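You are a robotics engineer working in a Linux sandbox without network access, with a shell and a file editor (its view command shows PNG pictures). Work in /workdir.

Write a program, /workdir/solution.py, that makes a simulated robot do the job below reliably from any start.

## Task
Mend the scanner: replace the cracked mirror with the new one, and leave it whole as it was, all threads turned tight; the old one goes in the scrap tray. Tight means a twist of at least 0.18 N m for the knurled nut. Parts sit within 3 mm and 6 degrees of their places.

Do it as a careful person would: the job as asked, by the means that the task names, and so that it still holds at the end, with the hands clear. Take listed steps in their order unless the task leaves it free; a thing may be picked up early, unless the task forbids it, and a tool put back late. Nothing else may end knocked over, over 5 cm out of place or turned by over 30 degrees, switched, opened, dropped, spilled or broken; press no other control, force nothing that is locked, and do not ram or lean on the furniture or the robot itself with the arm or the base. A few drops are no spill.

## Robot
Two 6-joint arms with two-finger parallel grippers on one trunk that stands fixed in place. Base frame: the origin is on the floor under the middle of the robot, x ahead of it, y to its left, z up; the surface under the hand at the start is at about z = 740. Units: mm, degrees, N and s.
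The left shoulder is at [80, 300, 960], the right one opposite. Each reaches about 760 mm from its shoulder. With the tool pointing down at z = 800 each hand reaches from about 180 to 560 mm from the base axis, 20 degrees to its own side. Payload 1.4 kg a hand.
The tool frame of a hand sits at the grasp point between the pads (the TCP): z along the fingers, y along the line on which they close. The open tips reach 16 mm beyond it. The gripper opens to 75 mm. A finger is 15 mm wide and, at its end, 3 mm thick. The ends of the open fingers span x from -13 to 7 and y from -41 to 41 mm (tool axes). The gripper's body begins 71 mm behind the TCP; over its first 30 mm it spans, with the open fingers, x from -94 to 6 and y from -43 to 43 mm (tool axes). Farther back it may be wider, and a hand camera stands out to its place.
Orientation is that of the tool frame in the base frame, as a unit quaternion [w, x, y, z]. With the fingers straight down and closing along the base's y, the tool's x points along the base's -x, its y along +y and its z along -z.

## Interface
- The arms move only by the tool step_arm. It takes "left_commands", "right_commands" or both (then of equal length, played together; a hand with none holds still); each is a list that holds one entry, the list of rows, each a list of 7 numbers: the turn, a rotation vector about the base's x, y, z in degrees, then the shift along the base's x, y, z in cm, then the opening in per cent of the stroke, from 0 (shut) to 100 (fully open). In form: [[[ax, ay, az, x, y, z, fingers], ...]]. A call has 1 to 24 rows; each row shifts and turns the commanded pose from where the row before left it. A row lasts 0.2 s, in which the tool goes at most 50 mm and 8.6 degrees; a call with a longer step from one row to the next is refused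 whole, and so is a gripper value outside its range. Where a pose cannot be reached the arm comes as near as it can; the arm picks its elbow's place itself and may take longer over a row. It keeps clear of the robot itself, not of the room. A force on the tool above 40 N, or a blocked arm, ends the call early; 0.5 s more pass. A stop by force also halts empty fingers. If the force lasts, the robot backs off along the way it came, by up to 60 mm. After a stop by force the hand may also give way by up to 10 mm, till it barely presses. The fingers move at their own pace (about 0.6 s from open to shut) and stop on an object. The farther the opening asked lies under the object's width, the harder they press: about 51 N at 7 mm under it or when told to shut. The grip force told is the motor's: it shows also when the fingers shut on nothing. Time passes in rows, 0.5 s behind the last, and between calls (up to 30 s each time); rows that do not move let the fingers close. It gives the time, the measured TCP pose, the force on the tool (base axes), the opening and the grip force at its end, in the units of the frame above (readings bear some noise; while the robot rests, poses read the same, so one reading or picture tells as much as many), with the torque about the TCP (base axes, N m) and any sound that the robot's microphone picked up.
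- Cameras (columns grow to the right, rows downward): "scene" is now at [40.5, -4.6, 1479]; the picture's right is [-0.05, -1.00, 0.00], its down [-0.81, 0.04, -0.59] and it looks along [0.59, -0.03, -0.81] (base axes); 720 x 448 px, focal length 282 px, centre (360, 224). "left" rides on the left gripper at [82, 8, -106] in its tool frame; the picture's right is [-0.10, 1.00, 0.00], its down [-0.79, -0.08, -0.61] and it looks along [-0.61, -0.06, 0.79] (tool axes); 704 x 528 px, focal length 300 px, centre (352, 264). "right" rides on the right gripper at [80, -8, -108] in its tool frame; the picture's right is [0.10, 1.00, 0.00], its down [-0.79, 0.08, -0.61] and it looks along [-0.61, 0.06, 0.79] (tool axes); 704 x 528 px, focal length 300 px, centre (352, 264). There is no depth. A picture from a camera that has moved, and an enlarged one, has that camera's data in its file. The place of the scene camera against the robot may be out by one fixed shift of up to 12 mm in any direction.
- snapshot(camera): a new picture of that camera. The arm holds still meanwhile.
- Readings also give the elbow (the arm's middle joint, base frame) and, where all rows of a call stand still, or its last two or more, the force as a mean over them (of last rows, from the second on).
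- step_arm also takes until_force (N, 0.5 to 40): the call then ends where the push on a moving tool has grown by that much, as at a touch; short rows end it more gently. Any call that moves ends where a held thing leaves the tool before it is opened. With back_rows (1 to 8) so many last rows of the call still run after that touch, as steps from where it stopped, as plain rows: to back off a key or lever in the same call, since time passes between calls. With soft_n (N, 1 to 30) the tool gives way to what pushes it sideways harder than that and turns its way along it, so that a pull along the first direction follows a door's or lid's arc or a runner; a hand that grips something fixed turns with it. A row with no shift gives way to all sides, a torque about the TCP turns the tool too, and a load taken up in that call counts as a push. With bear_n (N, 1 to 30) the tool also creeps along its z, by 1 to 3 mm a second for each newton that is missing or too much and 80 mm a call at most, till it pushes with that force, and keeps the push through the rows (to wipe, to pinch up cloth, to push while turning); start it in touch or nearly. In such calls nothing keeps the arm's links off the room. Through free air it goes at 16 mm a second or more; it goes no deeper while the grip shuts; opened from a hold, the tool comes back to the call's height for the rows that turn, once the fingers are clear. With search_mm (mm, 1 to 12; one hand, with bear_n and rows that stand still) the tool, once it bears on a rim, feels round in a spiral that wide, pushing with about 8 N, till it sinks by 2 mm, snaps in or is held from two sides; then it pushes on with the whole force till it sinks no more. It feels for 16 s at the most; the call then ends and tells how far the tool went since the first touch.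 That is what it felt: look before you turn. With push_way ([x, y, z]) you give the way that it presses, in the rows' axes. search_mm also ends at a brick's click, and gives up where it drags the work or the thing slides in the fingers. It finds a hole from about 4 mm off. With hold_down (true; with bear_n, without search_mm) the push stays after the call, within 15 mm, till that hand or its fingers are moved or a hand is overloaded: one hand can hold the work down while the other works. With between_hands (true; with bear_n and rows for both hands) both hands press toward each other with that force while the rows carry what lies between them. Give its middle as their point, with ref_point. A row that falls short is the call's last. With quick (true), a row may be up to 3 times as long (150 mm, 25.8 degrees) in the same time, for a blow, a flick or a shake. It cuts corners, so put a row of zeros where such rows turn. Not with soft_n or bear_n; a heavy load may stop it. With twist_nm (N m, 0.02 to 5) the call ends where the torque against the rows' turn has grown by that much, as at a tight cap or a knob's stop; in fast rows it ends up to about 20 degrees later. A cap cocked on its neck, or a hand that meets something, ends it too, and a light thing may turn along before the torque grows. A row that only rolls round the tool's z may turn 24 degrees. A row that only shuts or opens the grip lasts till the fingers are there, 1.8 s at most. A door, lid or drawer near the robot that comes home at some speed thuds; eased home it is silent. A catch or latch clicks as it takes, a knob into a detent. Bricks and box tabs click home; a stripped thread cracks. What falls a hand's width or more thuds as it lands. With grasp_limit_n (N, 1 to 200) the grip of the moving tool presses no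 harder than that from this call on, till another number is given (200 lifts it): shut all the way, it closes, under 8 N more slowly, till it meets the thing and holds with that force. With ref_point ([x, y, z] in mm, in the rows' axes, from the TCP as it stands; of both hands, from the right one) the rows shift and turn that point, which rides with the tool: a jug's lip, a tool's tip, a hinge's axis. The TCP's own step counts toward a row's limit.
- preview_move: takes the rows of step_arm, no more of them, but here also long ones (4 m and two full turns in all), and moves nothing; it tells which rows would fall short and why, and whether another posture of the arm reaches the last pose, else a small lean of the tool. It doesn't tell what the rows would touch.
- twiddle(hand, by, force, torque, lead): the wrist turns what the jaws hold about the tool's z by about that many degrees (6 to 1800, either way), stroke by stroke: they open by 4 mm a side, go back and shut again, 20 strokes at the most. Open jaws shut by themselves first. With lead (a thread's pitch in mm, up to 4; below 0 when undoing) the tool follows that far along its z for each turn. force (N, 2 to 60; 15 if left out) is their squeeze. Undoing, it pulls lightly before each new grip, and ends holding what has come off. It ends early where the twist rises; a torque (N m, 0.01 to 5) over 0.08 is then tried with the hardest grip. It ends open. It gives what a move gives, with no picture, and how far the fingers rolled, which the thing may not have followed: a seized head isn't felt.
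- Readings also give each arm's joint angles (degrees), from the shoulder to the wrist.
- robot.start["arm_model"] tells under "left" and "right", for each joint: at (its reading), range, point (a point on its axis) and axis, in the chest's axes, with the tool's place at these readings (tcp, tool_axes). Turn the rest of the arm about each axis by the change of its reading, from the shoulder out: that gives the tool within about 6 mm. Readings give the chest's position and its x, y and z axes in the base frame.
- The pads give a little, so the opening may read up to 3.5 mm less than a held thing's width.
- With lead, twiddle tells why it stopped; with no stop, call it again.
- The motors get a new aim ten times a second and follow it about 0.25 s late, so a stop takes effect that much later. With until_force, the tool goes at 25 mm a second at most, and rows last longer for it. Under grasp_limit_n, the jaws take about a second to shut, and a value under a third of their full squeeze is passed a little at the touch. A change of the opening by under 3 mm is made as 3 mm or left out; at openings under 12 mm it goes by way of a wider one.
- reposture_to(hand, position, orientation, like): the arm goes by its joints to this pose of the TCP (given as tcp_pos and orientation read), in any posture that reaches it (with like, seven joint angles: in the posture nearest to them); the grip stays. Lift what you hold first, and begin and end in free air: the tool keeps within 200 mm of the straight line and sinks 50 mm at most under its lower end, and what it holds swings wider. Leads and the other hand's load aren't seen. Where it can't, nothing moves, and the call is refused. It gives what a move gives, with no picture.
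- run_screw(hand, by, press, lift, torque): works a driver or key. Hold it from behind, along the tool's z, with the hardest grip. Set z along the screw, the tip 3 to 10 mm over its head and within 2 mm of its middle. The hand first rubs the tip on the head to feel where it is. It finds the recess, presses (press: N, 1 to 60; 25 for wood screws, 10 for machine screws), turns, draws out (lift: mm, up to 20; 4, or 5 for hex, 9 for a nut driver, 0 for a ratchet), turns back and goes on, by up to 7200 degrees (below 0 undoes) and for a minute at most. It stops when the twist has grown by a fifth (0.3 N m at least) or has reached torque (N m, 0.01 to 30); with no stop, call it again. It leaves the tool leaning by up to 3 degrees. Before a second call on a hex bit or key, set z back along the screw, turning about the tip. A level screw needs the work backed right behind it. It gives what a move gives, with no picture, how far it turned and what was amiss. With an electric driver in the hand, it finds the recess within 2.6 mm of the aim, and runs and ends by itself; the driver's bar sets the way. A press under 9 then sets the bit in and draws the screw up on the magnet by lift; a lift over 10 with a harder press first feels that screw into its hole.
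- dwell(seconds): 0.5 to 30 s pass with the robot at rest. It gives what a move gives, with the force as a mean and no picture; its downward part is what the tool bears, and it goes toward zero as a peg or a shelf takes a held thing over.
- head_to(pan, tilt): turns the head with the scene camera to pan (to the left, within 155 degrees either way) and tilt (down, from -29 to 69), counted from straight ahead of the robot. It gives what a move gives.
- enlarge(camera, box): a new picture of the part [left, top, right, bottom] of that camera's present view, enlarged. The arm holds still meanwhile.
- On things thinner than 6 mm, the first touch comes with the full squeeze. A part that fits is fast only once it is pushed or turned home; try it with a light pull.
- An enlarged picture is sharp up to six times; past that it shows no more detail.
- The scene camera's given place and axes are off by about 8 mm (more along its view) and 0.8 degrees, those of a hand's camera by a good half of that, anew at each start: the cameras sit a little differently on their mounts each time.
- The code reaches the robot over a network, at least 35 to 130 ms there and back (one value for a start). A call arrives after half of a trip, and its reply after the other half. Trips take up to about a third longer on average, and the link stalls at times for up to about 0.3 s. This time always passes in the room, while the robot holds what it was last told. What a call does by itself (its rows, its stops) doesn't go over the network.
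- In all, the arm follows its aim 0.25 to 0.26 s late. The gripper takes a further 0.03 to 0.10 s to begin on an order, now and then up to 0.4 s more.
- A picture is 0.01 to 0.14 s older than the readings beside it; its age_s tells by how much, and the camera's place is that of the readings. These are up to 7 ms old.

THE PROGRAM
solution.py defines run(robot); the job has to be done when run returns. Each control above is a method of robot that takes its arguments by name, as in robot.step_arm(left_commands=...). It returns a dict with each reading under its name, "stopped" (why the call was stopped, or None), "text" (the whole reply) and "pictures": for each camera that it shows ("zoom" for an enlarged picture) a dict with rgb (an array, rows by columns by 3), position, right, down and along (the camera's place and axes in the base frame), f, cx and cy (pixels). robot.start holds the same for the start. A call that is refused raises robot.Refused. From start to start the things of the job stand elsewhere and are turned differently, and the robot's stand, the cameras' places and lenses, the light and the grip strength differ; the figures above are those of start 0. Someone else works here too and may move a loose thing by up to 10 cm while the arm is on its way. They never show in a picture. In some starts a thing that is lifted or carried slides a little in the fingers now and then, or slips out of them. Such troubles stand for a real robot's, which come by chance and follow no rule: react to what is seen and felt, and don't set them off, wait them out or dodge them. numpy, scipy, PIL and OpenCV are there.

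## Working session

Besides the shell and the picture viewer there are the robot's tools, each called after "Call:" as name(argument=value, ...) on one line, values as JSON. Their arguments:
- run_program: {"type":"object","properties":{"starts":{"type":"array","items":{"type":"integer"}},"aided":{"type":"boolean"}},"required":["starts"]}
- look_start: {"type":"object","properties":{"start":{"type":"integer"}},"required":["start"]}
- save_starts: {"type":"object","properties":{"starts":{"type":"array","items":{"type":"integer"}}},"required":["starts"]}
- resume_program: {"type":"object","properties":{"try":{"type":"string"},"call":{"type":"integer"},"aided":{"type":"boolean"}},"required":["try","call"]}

Start 0 reads:
t: 0.0
left_tcp_pos: [307.7, 299.7, 995.6]
left_orientation: [0.0, 0.001, 1.0, -0.002]
left_wrist_force: [-0.8, 0.3, 0.0]
left_ft_torque: [0.02, -0.03, 0.01]
left_gripper_width: 75.0
left_grasp_force: 0.1
left_joint angles: [0.0, 4.3, 0.0, 96.6, 79.1, 89.8, -0.1]
left_elbow: [100.0, 300.0, 1223.0]
right_tcp_pos: [335.1, -342.0, 995.6]
right_orientation: [0.002, -0.003, 1.0, 0.002]
right_wrist_force: [-0.8, 0.0, -0.2]
right_ft_torque: [0.0, -0.04, -0.04]
right_gripper_width: 75.0
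right_grasp_force: 0.0
right_joint angles: [-7.5, 10.8, 0.0, 89.2, 79.9, 89.8, -7.8]
right_elbow: [129.0, -308.9, 1219.1]
chest position: [0.1, 0.0, 960.2]
chest axes: [[1.0, 0.0, 0.0], [0.0, 1.0, 0.0], [0.0, 0.0, 1.0]]
head pan, tilt: [-3.0, 53.8]
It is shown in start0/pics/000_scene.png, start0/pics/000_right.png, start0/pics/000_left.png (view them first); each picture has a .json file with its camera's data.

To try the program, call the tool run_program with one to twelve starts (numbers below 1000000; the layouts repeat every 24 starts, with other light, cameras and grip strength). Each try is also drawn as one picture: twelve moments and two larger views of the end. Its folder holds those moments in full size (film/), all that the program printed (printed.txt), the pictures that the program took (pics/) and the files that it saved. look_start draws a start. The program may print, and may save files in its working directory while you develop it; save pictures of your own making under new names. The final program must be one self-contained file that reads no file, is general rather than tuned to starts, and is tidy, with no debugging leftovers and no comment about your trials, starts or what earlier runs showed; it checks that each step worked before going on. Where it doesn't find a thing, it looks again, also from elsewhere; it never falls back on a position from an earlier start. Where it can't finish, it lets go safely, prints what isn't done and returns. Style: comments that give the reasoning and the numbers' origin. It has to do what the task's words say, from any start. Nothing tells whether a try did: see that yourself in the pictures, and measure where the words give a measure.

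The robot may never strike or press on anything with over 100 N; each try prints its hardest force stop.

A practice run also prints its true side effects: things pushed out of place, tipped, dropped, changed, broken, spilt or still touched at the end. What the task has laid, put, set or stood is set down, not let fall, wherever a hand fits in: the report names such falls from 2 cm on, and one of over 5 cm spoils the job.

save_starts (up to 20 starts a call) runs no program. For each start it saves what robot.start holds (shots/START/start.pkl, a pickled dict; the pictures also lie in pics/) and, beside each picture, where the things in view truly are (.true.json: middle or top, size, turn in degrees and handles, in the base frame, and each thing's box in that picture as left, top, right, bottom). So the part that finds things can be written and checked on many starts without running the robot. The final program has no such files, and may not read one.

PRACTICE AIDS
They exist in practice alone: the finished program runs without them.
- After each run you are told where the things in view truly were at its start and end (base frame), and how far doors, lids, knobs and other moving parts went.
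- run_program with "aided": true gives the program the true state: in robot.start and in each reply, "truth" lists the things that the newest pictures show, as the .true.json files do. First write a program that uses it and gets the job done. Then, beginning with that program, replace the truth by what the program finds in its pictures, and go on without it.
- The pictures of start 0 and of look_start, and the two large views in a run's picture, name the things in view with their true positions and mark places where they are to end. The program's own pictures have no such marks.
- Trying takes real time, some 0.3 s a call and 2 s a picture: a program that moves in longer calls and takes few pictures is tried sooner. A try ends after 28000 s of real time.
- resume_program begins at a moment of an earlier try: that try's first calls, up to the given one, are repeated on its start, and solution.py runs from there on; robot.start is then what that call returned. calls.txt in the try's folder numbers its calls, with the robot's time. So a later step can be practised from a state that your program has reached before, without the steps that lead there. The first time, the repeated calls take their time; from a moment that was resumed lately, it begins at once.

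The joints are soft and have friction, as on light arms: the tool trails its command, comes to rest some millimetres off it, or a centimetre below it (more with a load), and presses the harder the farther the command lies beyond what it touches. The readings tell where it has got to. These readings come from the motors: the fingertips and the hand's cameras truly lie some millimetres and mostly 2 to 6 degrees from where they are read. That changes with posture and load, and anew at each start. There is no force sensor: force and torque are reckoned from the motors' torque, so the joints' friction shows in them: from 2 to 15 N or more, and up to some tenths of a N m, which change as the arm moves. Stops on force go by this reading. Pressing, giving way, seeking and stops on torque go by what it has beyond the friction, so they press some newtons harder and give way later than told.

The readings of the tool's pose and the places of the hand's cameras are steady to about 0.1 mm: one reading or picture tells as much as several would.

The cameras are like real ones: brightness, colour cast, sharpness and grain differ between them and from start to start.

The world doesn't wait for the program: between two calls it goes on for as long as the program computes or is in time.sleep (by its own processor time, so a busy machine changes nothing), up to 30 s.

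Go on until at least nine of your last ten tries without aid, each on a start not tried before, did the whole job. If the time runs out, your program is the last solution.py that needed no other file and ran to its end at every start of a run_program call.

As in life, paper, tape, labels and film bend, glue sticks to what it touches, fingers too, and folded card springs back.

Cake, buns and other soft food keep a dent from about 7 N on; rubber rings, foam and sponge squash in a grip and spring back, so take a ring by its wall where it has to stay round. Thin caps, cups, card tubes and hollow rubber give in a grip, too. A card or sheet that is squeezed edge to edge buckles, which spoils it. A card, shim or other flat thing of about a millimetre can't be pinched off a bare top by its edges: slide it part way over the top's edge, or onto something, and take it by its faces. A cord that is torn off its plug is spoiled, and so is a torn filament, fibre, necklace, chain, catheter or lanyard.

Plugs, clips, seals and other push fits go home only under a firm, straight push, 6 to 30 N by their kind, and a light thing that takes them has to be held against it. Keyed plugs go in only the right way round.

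```bash
cd /workdir; ls -laR . | head -50; cat start0/pics/*.json
```

```text
.:
total 16
drwxr-xr-x  4 agent agent 4096 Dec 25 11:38 .
drwxr-xr-x 22 root  root  4096 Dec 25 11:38 ..
drwxr-xr-x  2 agent agent 4096 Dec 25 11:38 pics
drwxr-xr-x  3 agent agent 4096 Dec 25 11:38 start0

./pics:
total 8
drwxr-xr-x 2 agent agent 4096 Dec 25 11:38 .
drwxr-xr-x 4 agent agent 4096 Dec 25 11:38 ..

./start0:
total 12
drwxr-xr-x 3 agent agent 4096 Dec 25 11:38 .
drwxr-xr-x 4 agent agent 4096 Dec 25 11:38 ..
drwxr-xr-x 2 agent agent 4096 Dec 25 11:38 pics

./start0/pics:
total 1252
drwxr-xr-x 2 agent agent   4096 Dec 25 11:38 .
drwxr-xr-x 3 agent agent   4096 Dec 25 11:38 ..
-rw-r--r-- 1 agent agent    198 Jan  1  1970 000_left.json
-rw-r--r-- 1 agent agent 445564 Jan  1  1970 000_left.png
-rw-r--r-- 1 agent agent    195 Jan  1  1970 000_right.json
-rw-r--r-- 1 agent agent 399348 Jan  1  1970 000_right.png
-rw-r--r-- 1 agent agent    194 Jan  1  1970 000_scene.json
-rw-r--r-- 1 agent agent 413532 Jan  1  1970 000_scene.png
{"position": [226.2, 308.0, 1102.1], "right": [0.0985, 0.9951, -0.0035], "down": [0.7876, -0.0757, 0.6116], "along": [0.6083, -0.0631, -0.7912], "f": 300.0, "cx": 352.0, "cy": 264.0, "age_s": 0.044}{"position": [255.1, -350.5, 1103.1], "right": [-0.1023, 0.9948, 0.0027], "down": [0.7852, 0.079, 0.6142], "along": [0.6107, 0.065, -0.7892], "f": 300.0, "cx": 352.0, "cy": 264.0, "age_s": 0.039}{"position": [40.5, -4.6, 1479.0], "right": [-0.0522, -0.9986, 0.0], "down": [-0.806, 0.0421, -0.5904], "along": [0.5896, -0.0308, -0.8071], "f": 282.5, "cx": 360.0, "cy": 224.0, "age_s": 0.042}
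```

View /workdir/start0/pics/000_scene.png

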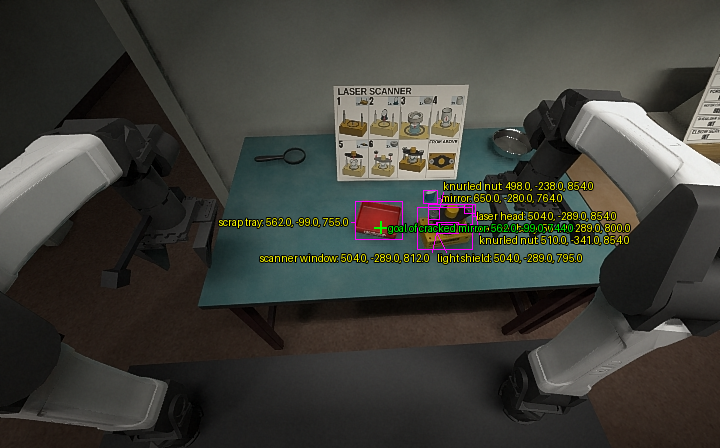

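View /workdir/start0/pics/000_right.png

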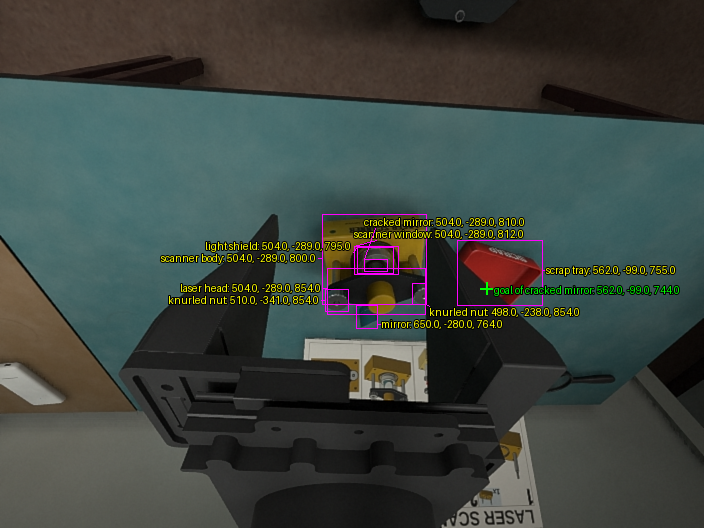

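View /workdir/start0/pics/000_left.png

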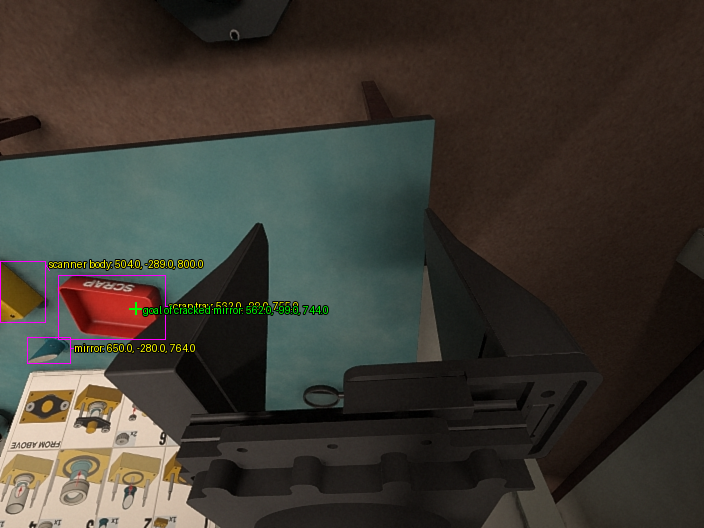

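Call:
save_starts(starts=[0,1,2,3,4,5,6,7,8,9,10,11])

```text
shots/0: start.pkl, pics/000_scene.true.json, pics/000_right.true.json, pics/000_left.true.json
shots/1: start.pkl, pics/000_scene.true.json, pics/000_right.true.json, pics/000_left.true.json
shots/2: start.pkl, pics/000_scene.true.json, pics/000_right.true.json, pics/000_left.true.json
shots/3: start.pkl, pics/000_scene.true.json, pics/000_right.true.json, pics/000_left.true.json
shots/4: start.pkl, pics/000_scene.true.json, pics/000_right.true.json, pics/000_left.true.json
shots/5: start.pkl, pics/000_scene.true.json, pics/000_right.true.json, pics/000_left.true.json
shots/6: start.pkl, pics/000_scene.true.json, pics/000_right.true.json, pics/000_left.true.json
shots/7: start.pkl, pics/000_scene.true.json, pics/000_right.true.json, pics/000_left.true.json
shots/8: start.pkl, pics/000_scene.true.json, pics/000_right.true.json, pics/000_left.true.json
shots/9: start.pkl, pics/000_scene.true.json, pics/000_right.true.json, pics/000_left.true.json
shots/10: start.pkl, pics/000_scene.true.json, pics/000_right.true.json, pics/000_left.true.json
shots/11: start.pkl, pics/000_scene.true.json, pics/000_right.true.json, pics/000_left.true.json
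```

```bash
cd /workdir; cat > solution.py <<'E'
def run(robot):
    print(robot.start.keys())
    for k,v in robot.start.items():
        if k!='pictures': print(k, v)
    robot.enlarge(camera='scene', box=[325,78,475,190])
    robot.enlarge(camera='scene', box=[330,90,405,140])
    robot.enlarge(camera='scene', box=[395,90,470,140])
    robot.enlarge(camera='scene', box=[330,135,405,185])
    robot.enlarge(camera='scene', box=[395,135,470,185])
    robot.enlarge(camera='scene', box=[390,180,510,255])
    robot.enlarge(camera='right', box=[300,205,460,335])
E
nproc; free -g; python3 -c "import cv2,scipy,numpy,sys;print(cv2.__version__,scipy.__version__,numpy.__version__,sys.version)"; pip list 2>/dev/null
```

```text
2
               total        used        free      shared  buff/cache   available
Mem:               3           0           3           0           0           3
Swap:              0           0           0
4.12.0 1.16.1 2.3.5 3.13.15 (main, Aug  5 2026, 12:25:43) [GCC 15.3.0]
```

Call:
run_program(starts=[0], aided=true)

```text
start 0: the program ran to its end; ended at 1 s after 7 calls; force stops 0; side effects: none; picture: runs/002_start0/film.png
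truly, at the start (base frame, mm): scanner body middle [504.0, -289.0, 800.0], turned -83.0 degrees; mirror middle [650.0, -280.0, 764.0], turned 129.0 degrees; light shield middle [504.0, -289.0, 795.0], turned -83.0 degrees; scanner window middle [504.0, -289.0, 812.0], turned -83.0 degrees; laser head middle [504.0, -289.0, 854.0], turned -83.0 degrees; knurled nut middle [498.0, -238.0, 854.0], turned -83.0 degrees; knurled nut middle [510.0, -341.0, 854.0], turned -83.0 degrees; cracked mirror middle [504.0, -289.0, 810.0], turned -83.0 degrees; scan scrap top [562.0, -99.0, 744.0], turned -106.0 degrees; scrap tray middle [562.0, -99.0, 755.0], turned -106.0 degrees
truly, at the end (base frame, mm): scanner body middle [504.0, -289.0, 800.0], turned -83.0 degrees; mirror middle [650.0, -280.0, 764.0], turned 129.0 degrees; light shield middle [504.0, -289.0, 795.0], turned -83.0 degrees; scanner window middle [504.0, -289.0, 812.0], turned -83.0 degrees; laser head middle [504.0, -289.0, 854.0], turned -83.0 degrees; knurled nut middle [498.0, -238.0, 854.0], turned -83.0 degrees; knurled nut middle [510.0, -341.0, 854.0], turned -83.0 degrees; cracked mirror middle [504.0, -289.0, 810.0], turned -83.0 degrees; scan scrap top [562.0, -99.0, 744.0], turned -106.0 degrees; scrap tray middle [562.0, -99.0, 755.0], turned -106.0 degrees
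 [740.0, 788.0]}, {'name': 'light shield', 'centre': [504.0, -289.0, 795.0], 'size': [47.0, 47.0, 18.0], 'yaw': -83.0, 'tilt': 0, 'foot_top_z': [786.0, 804.0]}, {'name': 'scanner window', 'centre': [504.0, -289.0, 812.0], 'size': [56.0, 56.0, 52.0], 'yaw': -83.0, 'tilt': 0, 'foot_top_z': [786.0, 838.0]}, {'name': 'laser head', 'centre': [504.0, -289.0, 854.0], 'size': [127.0, 60.0, 32.0], 'yaw': -83.0, 'tilt': 0, 'foot_top_z': [838.0, 870.0]}, {'name': 'knurled nut', 'centre': [498.0, -238.0, 854.0], 'size': [27.0, 27.0, 15.0], 'yaw': -83.0, 'tilt': 0, 'foot_top_z': [846.0, 861.0]}, {'name': 'knurled nut', 'centre': [510.0, -341.0, 854.0], 'size': [27.0, 27.0, 15.0], 'yaw': -83.0, 'tilt': 0, 'foot_top_z': [846.0, 861.0]}, {'name': 'cracked mirror', 'centre': [504.0, -289.0, 810.0], 'size': [39.0, 39.0, 48.0], 'yaw': -83.0, 'tilt': 0, 'foot_top_z': [786.0, 834.0]}, {'name': 'scan scrap', 'top': [562.0, -99.0, 744.0], 'size': [124.0, 104.0], 'yaw': -106.0}, {'name': 'scrap tray', 'centre': [562.0, -99.0, 755.0], 'size': [130.0, 110.0, 30.0], 'yaw': -106.0, 'tilt': 0, 'foot_top_z': [740.0, 770.0]}]
arm_model {'left': {'at': [-0.02, 4.28, 0.0, 96.63, 79.11, 89.81, -0.08], 'range': [[-148.0, 173.0], [-88.0, 118.0], [0.0, 0.0], [2.0, 175.0], [-88.0, 88.0], [2.0, 178.0], [-118.0, 118.0]], 'point': [[60.0, 300.0, -40.9], [80.0, 300.0, 0.0], [80.0, 300.0, 0.0], [99.7, 300.0, 263.3], [351.6, 300.1, 275.8], [391.1, 300.1, 201.8], [351.6, 300.0, 166.5]], 'axis': [[0.0, 0.0, -1.0], [-0.0003, 1.0, 0.0], [0.0, 0.0, 0.0], [-0.0003, 1.0, 0.0], [-0.0003, 1.0, 0.0], [1.0, 0.0003, -0.0004], [0.0004, 0.0033, 1.0]], 'slides': [False, False, False, False, False, False, False], 'tcp': [307.5, 299.6, 35.5], 'tool_axes': [[-1.0, 0.0011, 0.0004], [0.0011, 1.0, -0.0033], [-0.0004, -0.0033, -1.0]]},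 'right': {'at': [-7.55, 10.79, 0.0, 89.19, 79.89, 89.79, -7.8], 'range': [[-148.0, 173.0], [-88.0, 118.0], [0.0, 0.0], [2.0, 175.0], [-88.0, 88.0], [2.0, 178.0], [-118.0, 118.0]], 'point': [[60.0, -300.0, -40.9], [79.8, -302.6, 0.0], [79.8, -302.6, 0.0], [128.8, -309.1, 259.3], [378.3, -342.1, 276.0], [417.7, -347.4, 202.1], [378.6, -342.1, 166.7]], 'axis': [[0.0, 0.0, 1.0], [0.1313, 0.9913, 0.0], [0.0, 0.0, 0.0], [0.1313, 0.9913, 0.0], [0.1313, 0.9913, 0.0], [-0.9913, 0.1313, -0.0025], [0.0029, 0.0033, -1.0]], 'slides': [False, False, False, False, False, False, False], 'tcp': [335.0, -341.8, 35.6], 'tool_axes': [[-1.0, -0.0044, -0.0029], [-0.0044, 1.0, 0.0033], [0.0029, 0.0033, -1.0]]}}
```

```bash
cd /workdir; ls -R runs shots/0 | head -80; cat runs/002_start0/printed.txt | cut -c1-2500; cat runs/002_start0/calls.txt; cat shots/0/pics/000_scene.true.json
```

```text
runs:
002_start0

runs/002_start0:
calls.txt
film
film.png
pics
printed.txt
solution.py

runs/002_start0/film:
00_0s.png
01_0s.png
02_0s.png
03_0s.png
04_0s.png
05_0s.png
06_1s.png
07_1s.png
08_1s.png
09_1s.png
10_1s.png
11_1s.png

runs/002_start0/pics:
000_left.json
000_left.png
000_right.json
000_right.png
000_scene.json
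000_scene.png
001_zoom.json
001_zoom.png
002_zoom.json
002_zoom.png
003_zoom.json
003_zoom.png
004_zoom.json
004_zoom.png
005_zoom.json
005_zoom.png
006_zoom.json
006_zoom.png
007_zoom.json
007_zoom.png

shots/0:
pics
start.pkl

shots/0/pics:
000_left.json
000_left.png
000_left.true.json
000_right.json
000_right.png
000_right.true.json
000_scene.json
000_scene.png
000_scene.true.json
dict_keys(['stopped', 'text', 't', 'left_tcp_pos', 'left_orientation', 'left_wrist_force', 'left_ft_torque', 'left_gripper_width', 'left_grasp_force', 'left_joint angles', 'left_elbow', 'right_tcp_pos', 'right_orientation', 'right_wrist_force', 'right_ft_torque', 'right_gripper_width', 'right_grasp_force', 'right_joint angles', 'right_elbow', 'chest position', 'chest axes', 'head pan, tilt', 'truth', 'pictures', 'arm_model'])
stopped None
text t: 0.0
left_tcp_pos: [307.7, 299.7, 995.6]
left_orientation: [0.0, 0.001, 1.0, -0.002]
left_wrist_force: [-0.8, 0.3, 0.0]
left_ft_torque: [0.02, -0.03, 0.01]
left_gripper_width: 75.0
left_grasp_force: 0.1
left_joint angles: [0.0, 4.3, 0.0, 96.6, 79.1, 89.8, -0.1]
left_elbow: [100.0, 300.0, 1223.0]
right_tcp_pos: [335.1, -342.0, 995.6]
right_orientation: [0.002, -0.003, 1.0, 0.002]
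right_wrist_force: [-0.8, 0.0, -0.2]
right_ft_torque: [0.0, -0.04, -0.04]
right_gripper_width: 75.0
right_grasp_force: 0.0
right_joint angles: [-7.5, 10.8, 0.0, 89.2, 79.9, 89.8, -7.8]
right_elbow: [129.0, -308.9, 1219.1]
chest position: [0.1, 0.0, 960.2]
chest axes: [[1.0, 0.0, 0.0], [0.0, 1.0, 0.0], [0.0, 0.0, 1.0]]
head pan, tilt: [-3.0, 53.8]
t 0.0
left_tcp_pos [307.7, 299.7, 995.6]
left_orientation [0.0, 0.001, 1.0, -0.002]
left_wrist_force [-0.8, 0.3, 0.0]
left_ft_torque [0.02, -0.03, 0.01]
left_gripper_width 75.0
left_grasp_force 0.1
left_joint angles [0.0, 4.3, 0.0, 96.6, 79.1, 89.8, -0.1]
left_elbow [100.0, 300.0, 1223.0]
right_tcp_pos [335.1, -342.0, 995.6]
right_orientation [0.002, -0.003, 1.0, 0.002]
right_wrist_force [-0.8, 0.0, -0.2]
right_ft_torque [0.0, -0.04, -0.04]
right_gripper_width 75.0
right_grasp_force 0.0
right_joint angles [-7.5, 10.8, 0.0, 89.2, 79.9, 89.8, -7.8]
right_elbow [129.0, -308.9, 1219.1]
chest position [0.1, 0.0, 960.2]
chest axes [[1.0, 0.0, 0.0], [0.0, 1.0, 0.0], [0.0, 0.0, 1.0]]
head pan, tilt [-3.0, 53.8]
truth [{'name': 'scanner body', 'centre': [504.0, -289.0, 800.0], 'size': [135.0, 85.0, 120.0], 'yaw': -83.0, 'tilt': 0, 'foot_top_z': [740.0, 860.0]}, {'name': 'mirror', 'centre': [650.0, -280.0, 764.0], 'size': [39.0, 39.0, 48.0], 'yaw': 129.0, 'tilt': 0, 'foot_top_z': [740.0, 788.0]}, {'name': 'light shield', 'centre': [504.0, -289.0, 795.0], 'size': [47.0, 47.0, 18.0], 'yaw': -83.0, 'tilt': 0, 'foot_top_z': [786.0, 804.0]}, {'name': 'scanner window', 'centre': [504.0, -289.0, 812.0], 'size': [56.0, 56.0, 52.0], 'yaw': -83.0, 'tilt': 0, 'foot_top_z': [786.0, 838.0]}, {'name': 'laser head', 'centre': [504.0, -289.0, 854.0], 'size': [127.0, 60.0, 32.0], 'yaw': -83.0, 'tilt': 0, 'foot_top_z': [838.0, 870.0]}, {'name': 'knurled nut',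 'centre': [498.0, -238.0, 854.0], 'size': [27.0, 27.0, 15.0], 'yaw': -83.0, 'tilt': 0, 'foot_top_z': [846.0, 861.0]}, {'name': 'knurled nut', 'centre': [510.0, -341.0, 854.0], 'size': [27.0, 27.0, 15.0], 'yaw': -83.0, 'tilt': 0, 'foot_top_z': [846.0, 861.0]}, {'name': 'cracked mirror', 'centre': [504.0, -289.0, 810.0], 'size': [39.0, 39.0, 48.0], 'yaw': -83.0, 'tilt': 0, 'foot_top_z': [786.0, 834.0]}, {'name': 'scan scrap', 'top': [562.0, -99.0, 744.0], 'size': [124.0, 104.0], 'yaw': -106.0}, {'name': 'scrap tray', 'centre': [562.0, -99.0, 755.0], 'size': [130.0, 110.0, 30.0], 'yaw': -106.0, 'tilt': 0, 'foot_top_z': [740.0, 770.0]}]
arm_model {'left': {'at': [-0.02, 4.28, 0.0, 96.63, 79.11, 89.81, -0.08], 'range': [[-148.0, 173.0], [-88.0, 118.0], [0.0, 0.0], [2.0, 175.0], [-88.0, 88.0], [2.0, 178.0], [-118.0, 118.0]], 'point': [[60.0, 300.0, -40.9], [80.0, 300.0, 0.0], [80.0, 300.0, 0.0], [99.7, 300.0, 263.3], [351.6, 300.1, 275.8], [391.1, 300.1, 201.8], [351.6, 300.0, 166.5]], 'axis': [[0.0, 0.0, -1.0], [-0.0003, 1.0, 0.0], [0.0, 0.0, 0.0], [-0.0003, 1.0, 0.0], [-0.0003, 1.0, 0.0], [1.0, 0.0003, -0.0004], [0.0004, 0.0033, 1.0]], 'slides': [False, False, False, False, False, False, False], 'tcp': [307.5, 299.6, 35.5], 'tool_axes': [[-1.0, 0.0011, 0.0004], [0.0011, 1.0, -0.0033], [-0.0004, -0.0033, -1.0]]}, 'right': {'at': [-7.55, 10.79, 0.0, 89.19, 79.89, 89.79, -7.8], 'range': [[-148.0, 173.0], [-88.0, 118.0], [0.0, 0.0], [2.0, 175.0], [-88.0, 88.0], [2.0, 178.0], [-118.0, 118.0]], 'point': [[60.0, -300.0, -40.9], [79.8, -302.6, 0.0], [79.8, -302.6, 0.0], [128.8, -309.1, 259.3], [378.3, -342.1, 276.0], [417.7, -347.4, 202.1], [378.6, -342.1, 166.7]], 'axis': [[0.0, 0.0, 1.0], [0.1313, 0.9913, 0.0], [0.0, 0.0, 0.0], [0.1313, 0.9913, 0.0], [0.1313, 0.9913, 0.0], [-0.9913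, 0.1313, -0.0025], [0.0029, 0.0033, -1.0]], 'slides': [False, False, False, False, False, False, False], 'tcp': [335.0, -341.8, 35.6], 'tool_axes': [[-1.0, -0.0044, -0.0029], [-0.0044, 1.0, 0.0033], [0.0029, 0.0033, -1.0]]}}
1 0.1 s enlarge
2 0.2 s enlarge
3 0.4 s enlarge
4 0.5 s enlarge
5 0.6 s enlarge
6 0.7 s enlarge
7 0.8 s enlarge
{"time_s": 0.0, "things": [{"name": "scanner body", "centre": [504.0, -289.0, 800.0], "size": [135.0, 85.0, 120.0], "yaw": -83.0, "tilt": 0, "foot_top_z": [740.0, 860.0], "box": [417, 207, 472, 249]}, {"name": "mirror", "centre": [650.0, -280.0, 764.0], "size": [39.0, 39.0, 48.0], "yaw": 129.0, "tilt": 0, "foot_top_z": [740.0, 788.0], "box": [423, 190, 437, 203]}, {"name": "light shield", "centre": [504.0, -289.0, 795.0], "size": [47.0, 47.0, 18.0], "yaw": -83.0, "tilt": 0, "foot_top_z": [786.0, 804.0], "box": [437, 222, 455, 233]}, {"name": "scanner window", "centre": [504.0, -289.0, 812.0], "size": [56.0, 56.0, 52.0], "yaw": -83.0, "tilt": 0, "foot_top_z": [786.0, 838.0], "box": [436, 222, 458, 233]}, {"name": "laser head", "centre": [504.0, -289.0, 854.0], "size": [127.0, 60.0, 32.0], "yaw": -83.0, "tilt": 0, "foot_top_z": [838.0, 870.0], "box": [428, 204, 472, 224]}, {"name": "knurled nut", "centre": [498.0, -238.0, 854.0], "size": [27.0, 27.0, 15.0], "yaw": -83.0, "tilt": 0, "foot_top_z": [846.0, 861.0], "box": [428, 209, 439, 219]}, {"name": "knurled nut", "centre": [510.0, -341.0, 854.0], "size": [27.0, 27.0, 15.0], "yaw": -83.0, "tilt": 0, "foot_top_z": [846.0, 861.0], "box": [464, 204, 475, 213]}, {"name": "cracked mirror", "centre": [504.0, -289.0, 810.0], "size": [39.0, 39.0, 48.0], "yaw": -83.0, "tilt": 0, "foot_top_z": [786.0, 834.0]}, {"name": "scan scrap", "top": [562.0, -99.0, 744.0], "size": [124.0, 104.0], "yaw": -106.0},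 {"name": "scrap tray", "centre": [562.0, -99.0, 755.0], "size": [130.0, 110.0, 30.0], "yaw": -106.0, "tilt": 0, "foot_top_z": [740.0, 770.0], "box": [355, 201, 402, 239]}]}
```

View /workdir/runs/002_start0/pics/001_zoom.png

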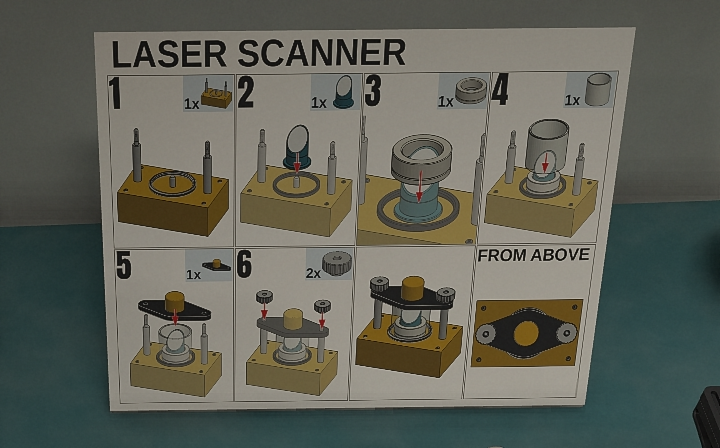

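View /workdir/runs/002_start0/pics/006_zoom.png

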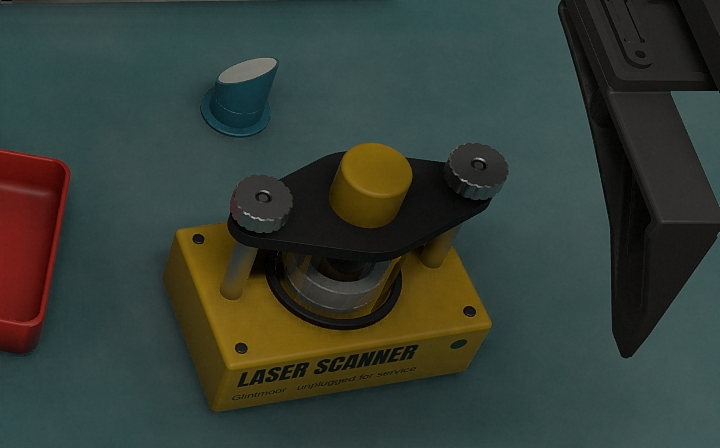

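View /workdir/runs/002_start0/pics/007_zoom.png

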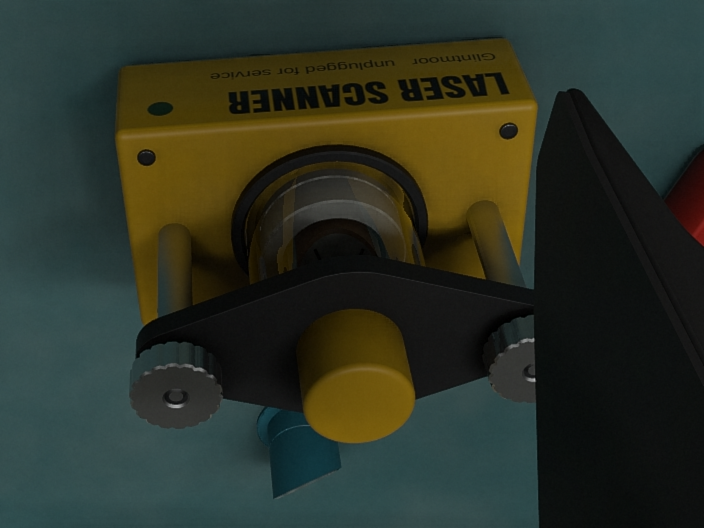

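View /workdir/runs/002_start0/film.png

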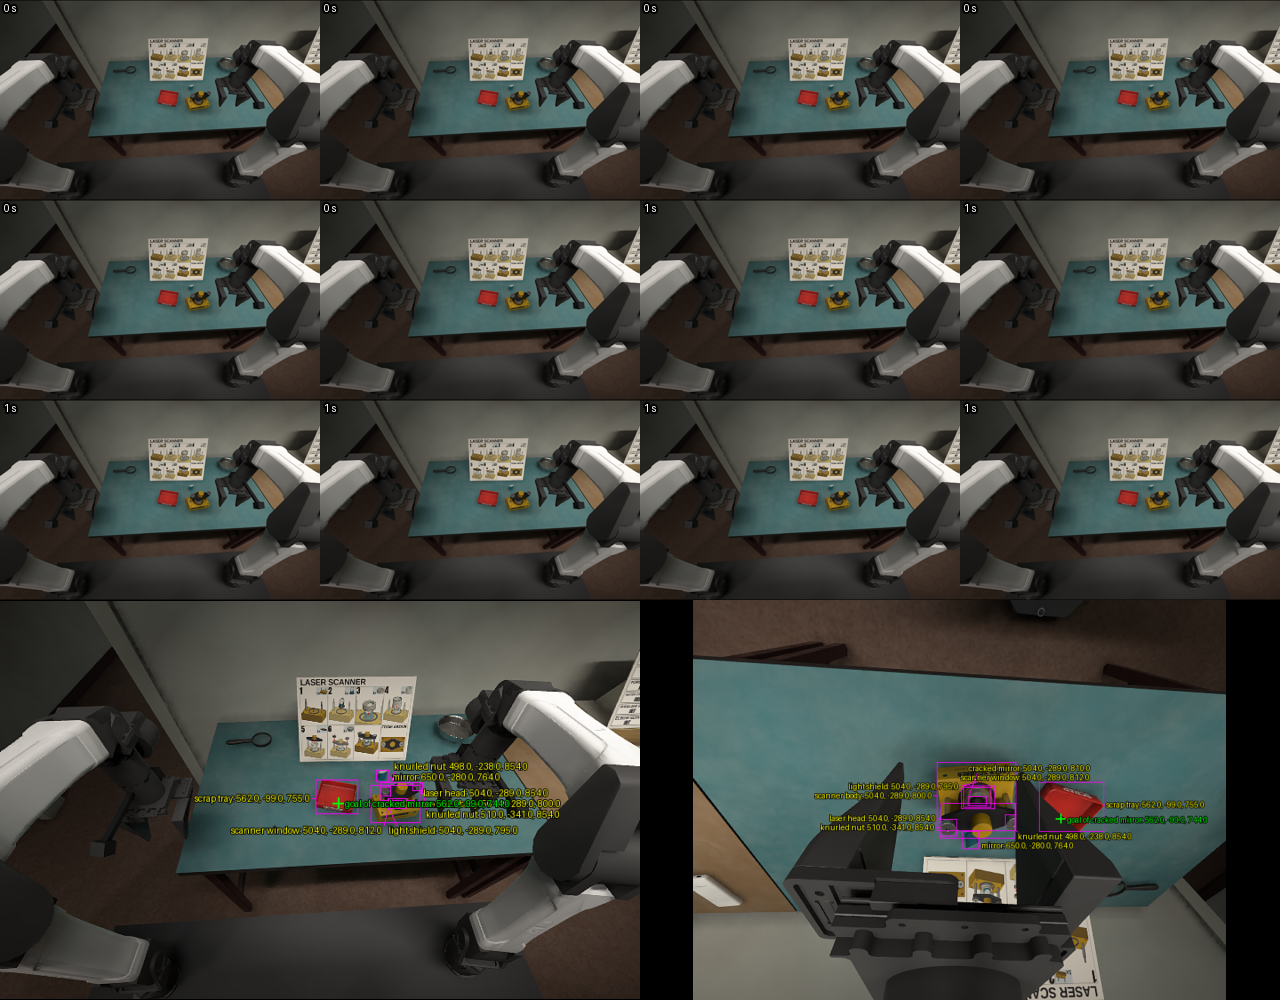

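```bash
cd /workdir; python3 -c "
from PIL import Image
import numpy as np
ims=[Image.open(f'runs/002_start0/pics/00{i}_zoom.png').convert('RGB') for i in (2,3,4,5)]
print([i.size for i in ims])
W,H=ims[0].size
o=Image.new('RGB',(2*W,2*H))
for k,i in enumerate(ims): o.paste(i,((k%2)*W,(k//2)*H))
o=Image.fromarray(np.clip(np.array(o)*1.7,0,255).astype('uint8'))
o.save('/tmp/a.png')
o=Image.new('RGB',(3*600,4*330))
for k in range(12):
    i=Image.open(f'shots/{k}/pics/000_scene.png').crop((60,50,660,380)); o.paste(i,((k%3)*600,(k//3)*330))
o.save('/tmp/b.png')
"
python3 - <<'E'
import json,pickle
for k in range(12):
    t=json.load(open(f'/workdir/shots/{k}/pics/000_scene.true.json'))['things']
    s=pickle.load(open(f'/workdir/shots/{k}/start.pkl','rb'))
    print(k, s['head pan, tilt'], s['left_tcp_pos'], s['right_tcp_pos'], s['chest position'])
    for x in t: print('   ',x['name'],x.get('centre',x.get('top')),x['size'],x['yaw'],x.get('foot_top_z'))
E
```

```text
[(720, 448), (720, 448), (720, 448), (720, 448)]
0 [-3.0, 53.8] [307.7, 299.7, 995.6] [335.1, -342.0, 995.6] [0.1, 0.0, 960.2]
    scanner body [504.0, -289.0, 800.0] [135.0, 85.0, 120.0] -83.0 [740.0, 860.0]
    mirror [650.0, -280.0, 764.0] [39.0, 39.0, 48.0] 129.0 [740.0, 788.0]
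    light shield [504.0, -289.0, 795.0] [47.0, 47.0, 18.0] -83.0 [786.0, 804.0]
    scanner window [504.0, -289.0, 812.0] [56.0, 56.0, 52.0] -83.0 [786.0, 838.0]
    laser head [504.0, -289.0, 854.0] [127.0, 60.0, 32.0] -83.0 [838.0, 870.0]
    knurled nut [498.0, -238.0, 854.0] [27.0, 27.0, 15.0] -83.0 [846.0, 861.0]
    knurled nut [510.0, -341.0, 854.0] [27.0, 27.0, 15.0] -83.0 [846.0, 861.0]
    cracked mirror [504.0, -289.0, 810.0] [39.0, 39.0, 48.0] -83.0 [786.0, 834.0]
    scan scrap [562.0, -99.0, 744.0] [124.0, 104.0] -106.0 None
    scrap tray [562.0, -99.0, 755.0] [130.0, 110.0, 30.0] -106.0 [740.0, 770.0]
1 [-17.3, 54.2] [274.2, -3.1, 995.7] [295.6, -262.5, 1020.5] [0.1, -0.1, 959.8]
    scanner body [495.0, -231.0, 800.0] [135.0, 85.0, 120.0] -82.0 [740.0, 860.0]
    mirror [653.0, -197.0, 764.0] [39.0, 39.0, 48.0] -175.0 [740.0, 788.0]
    light shield [495.0, -231.0, 795.0] [47.0, 47.0, 18.0] -82.0 [786.0, 804.0]
    scanner window [495.0, -231.0, 812.0] [56.0, 56.0, 52.0] -82.0 [786.0, 838.0]
    laser head [495.0, -231.0, 854.0] [127.0, 60.0, 32.0] -82.0 [838.0, 870.0]
    knurled nut [487.0, -179.0, 854.0] [27.0, 27.0, 15.0] -82.0 [846.0, 861.0]
    knurled nut [502.0, -282.0, 854.0] [27.0, 27.0, 15.0] -82.0 [846.0, 861.0]
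    cracked mirror [495.0, -231.0, 810.0] [39.0, 39.0, 48.0] -82.0 [786.0, 834.0]
    scan scrap [526.0, -19.0, 744.0] [124.0, 104.0] 65.0 None
    scrap tray [526.0, -19.0, 755.0] [130.0, 110.0, 30.0] 65.0 [740.0, 770.0]
2 [-0.3, 57.7] [272.8, 23.9, 995.4] [333.8, -211.6, 995.6] [-0.0, 0.1, 960.2]
    scanner body [450.0, -145.0, 800.0] [135.0, 85.0, 120.0] -102.0 [740.0, 860.0]
    mirror [603.0, -217.0, 764.0] [39.0, 39.0, 48.0] 120.0 [740.0, 788.0]
    light shield [450.0, -145.0, 795.0] [47.0, 47.0, 18.0] -102.0 [786.0, 804.0]
    scanner window [450.0, -145.0, 812.0] [56.0, 56.0, 52.0] -102.0 [786.0, 838.0]
    laser head [450.0, -145.0, 854.0] [127.0, 60.0, 32.0] -102.0 [838.0, 870.0]
    knurled nut [461.0, -94.0, 854.0] [27.0, 27.0, 15.0] -102.0 [846.0, 861.0]
    knurled nut [439.0, -196.0, 854.0] [27.0, 27.0, 15.0] -102.0 [846.0, 861.0]
    cracked mirror [450.0, -145.0, 810.0] [39.0, 39.0, 48.0] -102.0 [786.0, 834.0]
    scan scrap [499.0, 52.0, 744.0] [124.0, 104.0] -57.0 None
    scrap tray [499.0, 52.0, 755.0] [130.0, 110.0, 30.0] -57.0 [740.0, 770.0]
3 [-7.2, 54.1] [307.1, 299.5, 995.8] [295.3, -331.9, 995.4] [0.0, 0.0, 960.0]
    scanner body [537.0, -282.0, 800.0] [135.0, 85.0, 120.0] -125.0 [740.0, 860.0]
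    mirror [576.0, -426.0, 764.0] [39.0, 39.0, 48.0] 16.0 [740.0, 788.0]
    light shield [537.0, -282.0, 795.0] [47.0, 47.0, 18.0] -125.0 [786.0, 804.0]
    scanner window [537.0, -282.0, 812.0] [56.0, 56.0, 52.0] -125.0 [786.0, 838.0]
    laser head [537.0, -282.0, 854.0] [127.0, 60.0, 32.0] -125.0 [838.0, 870.0]
    knurled nut [566.0, -239.0, 854.0] [27.0, 27.0, 15.0] -125.0 [846.0, 861.0]
    knurled nut [507.0, -325.0, 854.0] [27.0, 27.0, 15.0] -125.0 [846.0, 861.0]
    cracked mirror [537.0, -282.0, 810.0] [39.0, 39.0, 48.0] -125.0 [786.0, 834.0]
    scan scrap [511.0, 47.0, 744.0] [124.0, 104.0] -86.0 None
    scrap tray [511.0, 47.0, 755.0] [130.0, 110.0, 30.0] -86.0 [740.0, 770.0]
4 [2.6, 56.6] [253.8, 98.8, 1030.6] [307.1, -132.5, 995.5] [-0.1, -0.1, 960.0]
    scanner body [461.0, -65.0, 800.0] [135.0, 85.0, 120.0] -95.0 [740.0, 860.0]
    mirror [575.0, -60.0, 764.0] [39.0, 39.0, 48.0] -149.0 [740.0, 788.0]
    light shield [461.0, -65.0, 795.0] [47.0, 47.0, 18.0] -95.0 [786.0, 804.0]
    scanner window [461.0, -65.0, 812.0] [56.0, 56.0, 52.0] -95.0 [786.0, 838.0]
    laser head [461.0, -65.0, 854.0] [127.0, 60.0, 32.0] -95.0 [838.0, 870.0]
    knurled nut [465.0, -14.0, 854.0] [27.0, 27.0, 15.0] -95.0 [846.0, 861.0]
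    knurled nut [456.0, -117.0, 854.0] [27.0, 27.0, 15.0] -95.0 [846.0, 861.0]
    cracked mirror [461.0, -65.0, 810.0] [39.0, 39.0, 48.0] -95.0 [786.0, 834.0]
    scan scrap [552.0, 259.0, 744.0] [124.0, 104.0] -91.0 None
    scrap tray [552.0, 259.0, 755.0] [130.0, 110.0, 30.0] -91.0 [740.0, 770.0]
5 [1.7, 61.5] [286.8, 170.8, 995.7] [265.4, -65.9, 995.6] [-0.0, -0.0, 960.1]
    scanner body [487.0, 30.0, 800.0] [135.0, 85.0, 120.0] -178.0 [740.0, 860.0]
    mirror [520.0, -178.0, 764.0] [39.0, 39.0, 48.0] 131.0 [740.0, 788.0]
    light shield [487.0, 30.0, 795.0] [47.0, 47.0, 18.0] -178.0 [786.0, 804.0]
    scanner window [487.0, 30.0, 812.0] [56.0, 56.0, 52.0] -178.0 [786.0, 838.0]
    laser head [487.0, 30.0, 854.0] [127.0, 60.0, 32.0] -178.0 [838.0, 870.0]
    knurled nut [539.0, 32.0, 854.0] [27.0, 27.0, 15.0] -178.0 [846.0, 861.0]
    knurled nut [435.0, 29.0, 854.0] [27.0, 27.0, 15.0] -178.0 [846.0, 861.0]
    cracked mirror [487.0, 30.0, 810.0] [39.0, 39.0, 48.0] -178.0 [786.0, 834.0]
    scan scrap [607.0, 251.0, 744.0] [124.0, 104.0] -64.0 None
    scrap tray [607.0, 251.0, 755.0] [130.0, 110.0, 30.0] -64.0 [740.0, 770.0]
6 [-52.3, 60.4] [272.7, -1.2, 996.2] [158.6, -540.6, 996.0] [0.1, -0.1, 959.8]
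    scanner body [464.0, -395.0, 800.0] [135.0, 85.0, 120.0] -168.0 [740.0, 860.0]
    mirror [430.0, -524.0, 764.0] [39.0, 39.0, 48.0] 161.0 [740.0, 788.0]
    light shield [464.0, -395.0, 795.0] [47.0, 47.0, 18.0] -168.0 [786.0, 804.0]
    scanner window [464.0, -395.0, 812.0] [56.0, 56.0, 52.0] -168.0 [786.0, 838.0]
    laser head [464.0, -395.0, 854.0] [127.0, 60.0, 32.0] -168.0 [838.0, 870.0]
    knurled nut [514.0, -385.0, 854.0] [27.0, 27.0, 15.0] -168.0 [846.0, 861.0]
    knurled nut [413.0, -406.0, 854.0] [27.0, 27.0, 15.0] -168.0 [846.0, 861.0]
    cracked mirror [464.0, -395.0, 810.0] [39.0, 39.0, 48.0] -168.0 [786.0, 834.0]
    scan scrap [429.0, -161.0, 744.0] [124.0, 104.0] -65.0 None
    scrap tray [429.0, -161.0, 755.0] [130.0, 110.0, 30.0] -65.0 [740.0, 770.0]
7 [-14.9, 49.4] [266.0, 64.2, 995.7] [332.8, -212.7, 995.8] [-0.1, 0.2, 960.0]
    scanner body [488.0, -70.0, 800.0] [135.0, 85.0, 120.0] -22.0 [740.0, 860.0]
    mirror [474.0, -222.0, 764.0] [39.0, 39.0, 48.0] -27.0 [740.0, 788.0]
    light shield [488.0, -70.0, 795.0] [47.0, 47.0, 18.0] -22.0 [786.0, 804.0]
    scanner window [488.0, -70.0, 812.0] [56.0, 56.0, 52.0] -22.0 [786.0, 838.0]
    laser head [488.0, -70.0, 854.0] [127.0, 60.0, 32.0] -22.0 [838.0, 870.0]
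    knurled nut [440.0, -50.0, 854.0] [27.0, 27.0, 15.0] -22.0 [846.0, 861.0]
    knurled nut [536.0, -89.0, 854.0] [27.0, 27.0, 15.0] -22.0 [846.0, 861.0]
    scan scrap [538.0, 96.0, 744.0] [124.0, 104.0] -81.0 None
    scrap tray [538.0, 96.0, 755.0] [130.0, 110.0, 30.0] -81.0 [740.0, 770.0]
8 [-10.3, 64.0] [267.6, 58.0, 995.6] [315.4, -237.8, 995.9] [-0.0, -0.3, 960.0]
    scanner body [467.0, -108.0, 800.0] [135.0, 85.0, 120.0] -25.0 [740.0, 860.0]
    mirror [439.0, -379.0, 764.0] [39.0, 39.0, 48.0] -60.0 [740.0, 788.0]
    light shield [467.0, -108.0, 795.0] [47.0, 47.0, 18.0] -25.0 [786.0, 804.0]
    scanner window [467.0, -108.0, 812.0] [56.0, 56.0, 52.0] -25.0 [786.0, 838.0]
    laser head [467.0, -108.0, 854.0] [127.0, 60.0, 32.0] -25.0 [838.0, 870.0]
    knurled nut [420.0, -86.0, 854.0] [27.0, 27.0, 15.0] -25.0 [846.0, 861.0]
    knurled nut [514.0, -130.0, 854.0] [27.0, 27.0, 15.0] -25.0 [846.0, 861.0]
    cracked mirror [467.0, -108.0, 810.0] [39.0, 39.0, 48.0] -25.0 [786.0, 834.0]
    scan scrap [427.0, 132.0, 744.0] [124.0, 104.0] -120.0 None
    scrap tray [427.0, 132.0, 755.0] [130.0, 110.0, 30.0] -120.0 [740.0, 770.0]
9 [-7.3, 60.1] [272.4, -5.5, 996.1] [281.5, -276.0, 995.4] [0.0, 0.0, 959.8]
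    scanner body [382.0, -205.0, 800.0] [135.0, 85.0, 120.0] -58.0 [740.0, 860.0]
    mirror [575.0, -216.0, 764.0] [39.0, 39.0, 48.0] 86.0 [740.0, 788.0]
    light shield [382.0, -205.0, 795.0] [47.0, 47.0, 18.0] -58.0 [786.0, 804.0]
    scanner window [382.0, -205.0, 812.0] [56.0, 56.0, 52.0] -58.0 [786.0, 838.0]
    laser head [382.0, -205.0, 854.0] [127.0, 60.0, 32.0] -58.0 [838.0, 870.0]
    knurled nut [355.0, -161.0, 854.0] [27.0, 27.0, 15.0] -58.0 [846.0, 861.0]
    knurled nut [410.0, -249.0, 854.0] [27.0, 27.0, 15.0] -58.0 [846.0, 861.0]
    cracked mirror [382.0, -205.0, 810.0] [39.0, 39.0, 48.0] -58.0 [786.0, 834.0]
    scan scrap [478.0, -16.0, 744.0] [124.0, 104.0] -112.0 None
    scrap tray [478.0, -16.0, 755.0] [130.0, 110.0, 30.0] -112.0 [740.0, 770.0]
10 [1.2, 60.5] [265.1, 64.7, 995.5] [273.6, -191.4, 1023.8] [0.0, -0.1, 960.0]
    scanner body [377.0, -111.0, 800.0] [135.0, 85.0, 120.0] -137.0 [740.0, 860.0]
    mirror [583.0, -148.0, 764.0] [39.0, 39.0, 48.0] -54.0 [740.0, 788.0]
    light shield [377.0, -111.0, 795.0] [47.0, 47.0, 18.0] -137.0 [786.0, 804.0]
    scanner window [377.0, -111.0, 812.0] [56.0, 56.0, 52.0] -137.0 [786.0, 838.0]
    laser head [377.0, -111.0, 854.0] [127.0, 60.0, 32.0] -137.0 [838.0, 870.0]
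    knurled nut [415.0, -75.0, 854.0] [27.0, 27.0, 15.0] -137.0 [846.0, 861.0]
    knurled nut [339.0, -146.0, 854.0] [27.0, 27.0, 15.0] -137.0 [846.0, 861.0]
    cracked mirror [377.0, -111.0, 810.0] [39.0, 39.0, 48.0] -137.0 [786.0, 834.0]
    scan scrap [458.0, 92.0, 744.0] [124.0, 104.0] 104.0 None
    scrap tray [458.0, 92.0, 755.0] [130.0, 110.0, 30.0] 104.0 [740.0, 770.0]
11 [-24.2, 57.9] [308.0, 300.9, 995.9] [302.2, -341.8, 995.6] [0.1, 0.1, 959.9]
    scanner body [506.0, -284.0, 800.0] [135.0, 85.0, 120.0] -119.0 [740.0, 860.0]
    mirror [342.0, -141.0, 764.0] [39.0, 39.0, 48.0] -120.0 [740.0, 788.0]
    light shield [506.0, -284.0, 795.0] [47.0, 47.0, 18.0] -119.0 [786.0, 804.0]
    scanner window [506.0, -284.0, 812.0] [56.0, 56.0, 52.0] -119.0 [786.0, 838.0]
    laser head [506.0, -284.0, 854.0] [127.0, 60.0, 32.0] -119.0 [838.0, 870.0]
    knurled nut [531.0, -239.0, 854.0] [27.0, 27.0, 15.0] -119.0 [846.0, 861.0]
    knurled nut [480.0, -329.0, 854.0] [27.0, 27.0, 15.0] -119.0 [846.0, 861.0]
    cracked mirror [506.0, -284.0, 810.0] [39.0, 39.0, 48.0] -119.0 [786.0, 834.0]
    scan scrap [516.0, 6.0, 744.0] [124.0, 104.0] 2.0 None
    scrap tray [516.0, 6.0, 755.0] [130.0, 110.0, 30.0] 2.0 [740.0, 770.0]
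```

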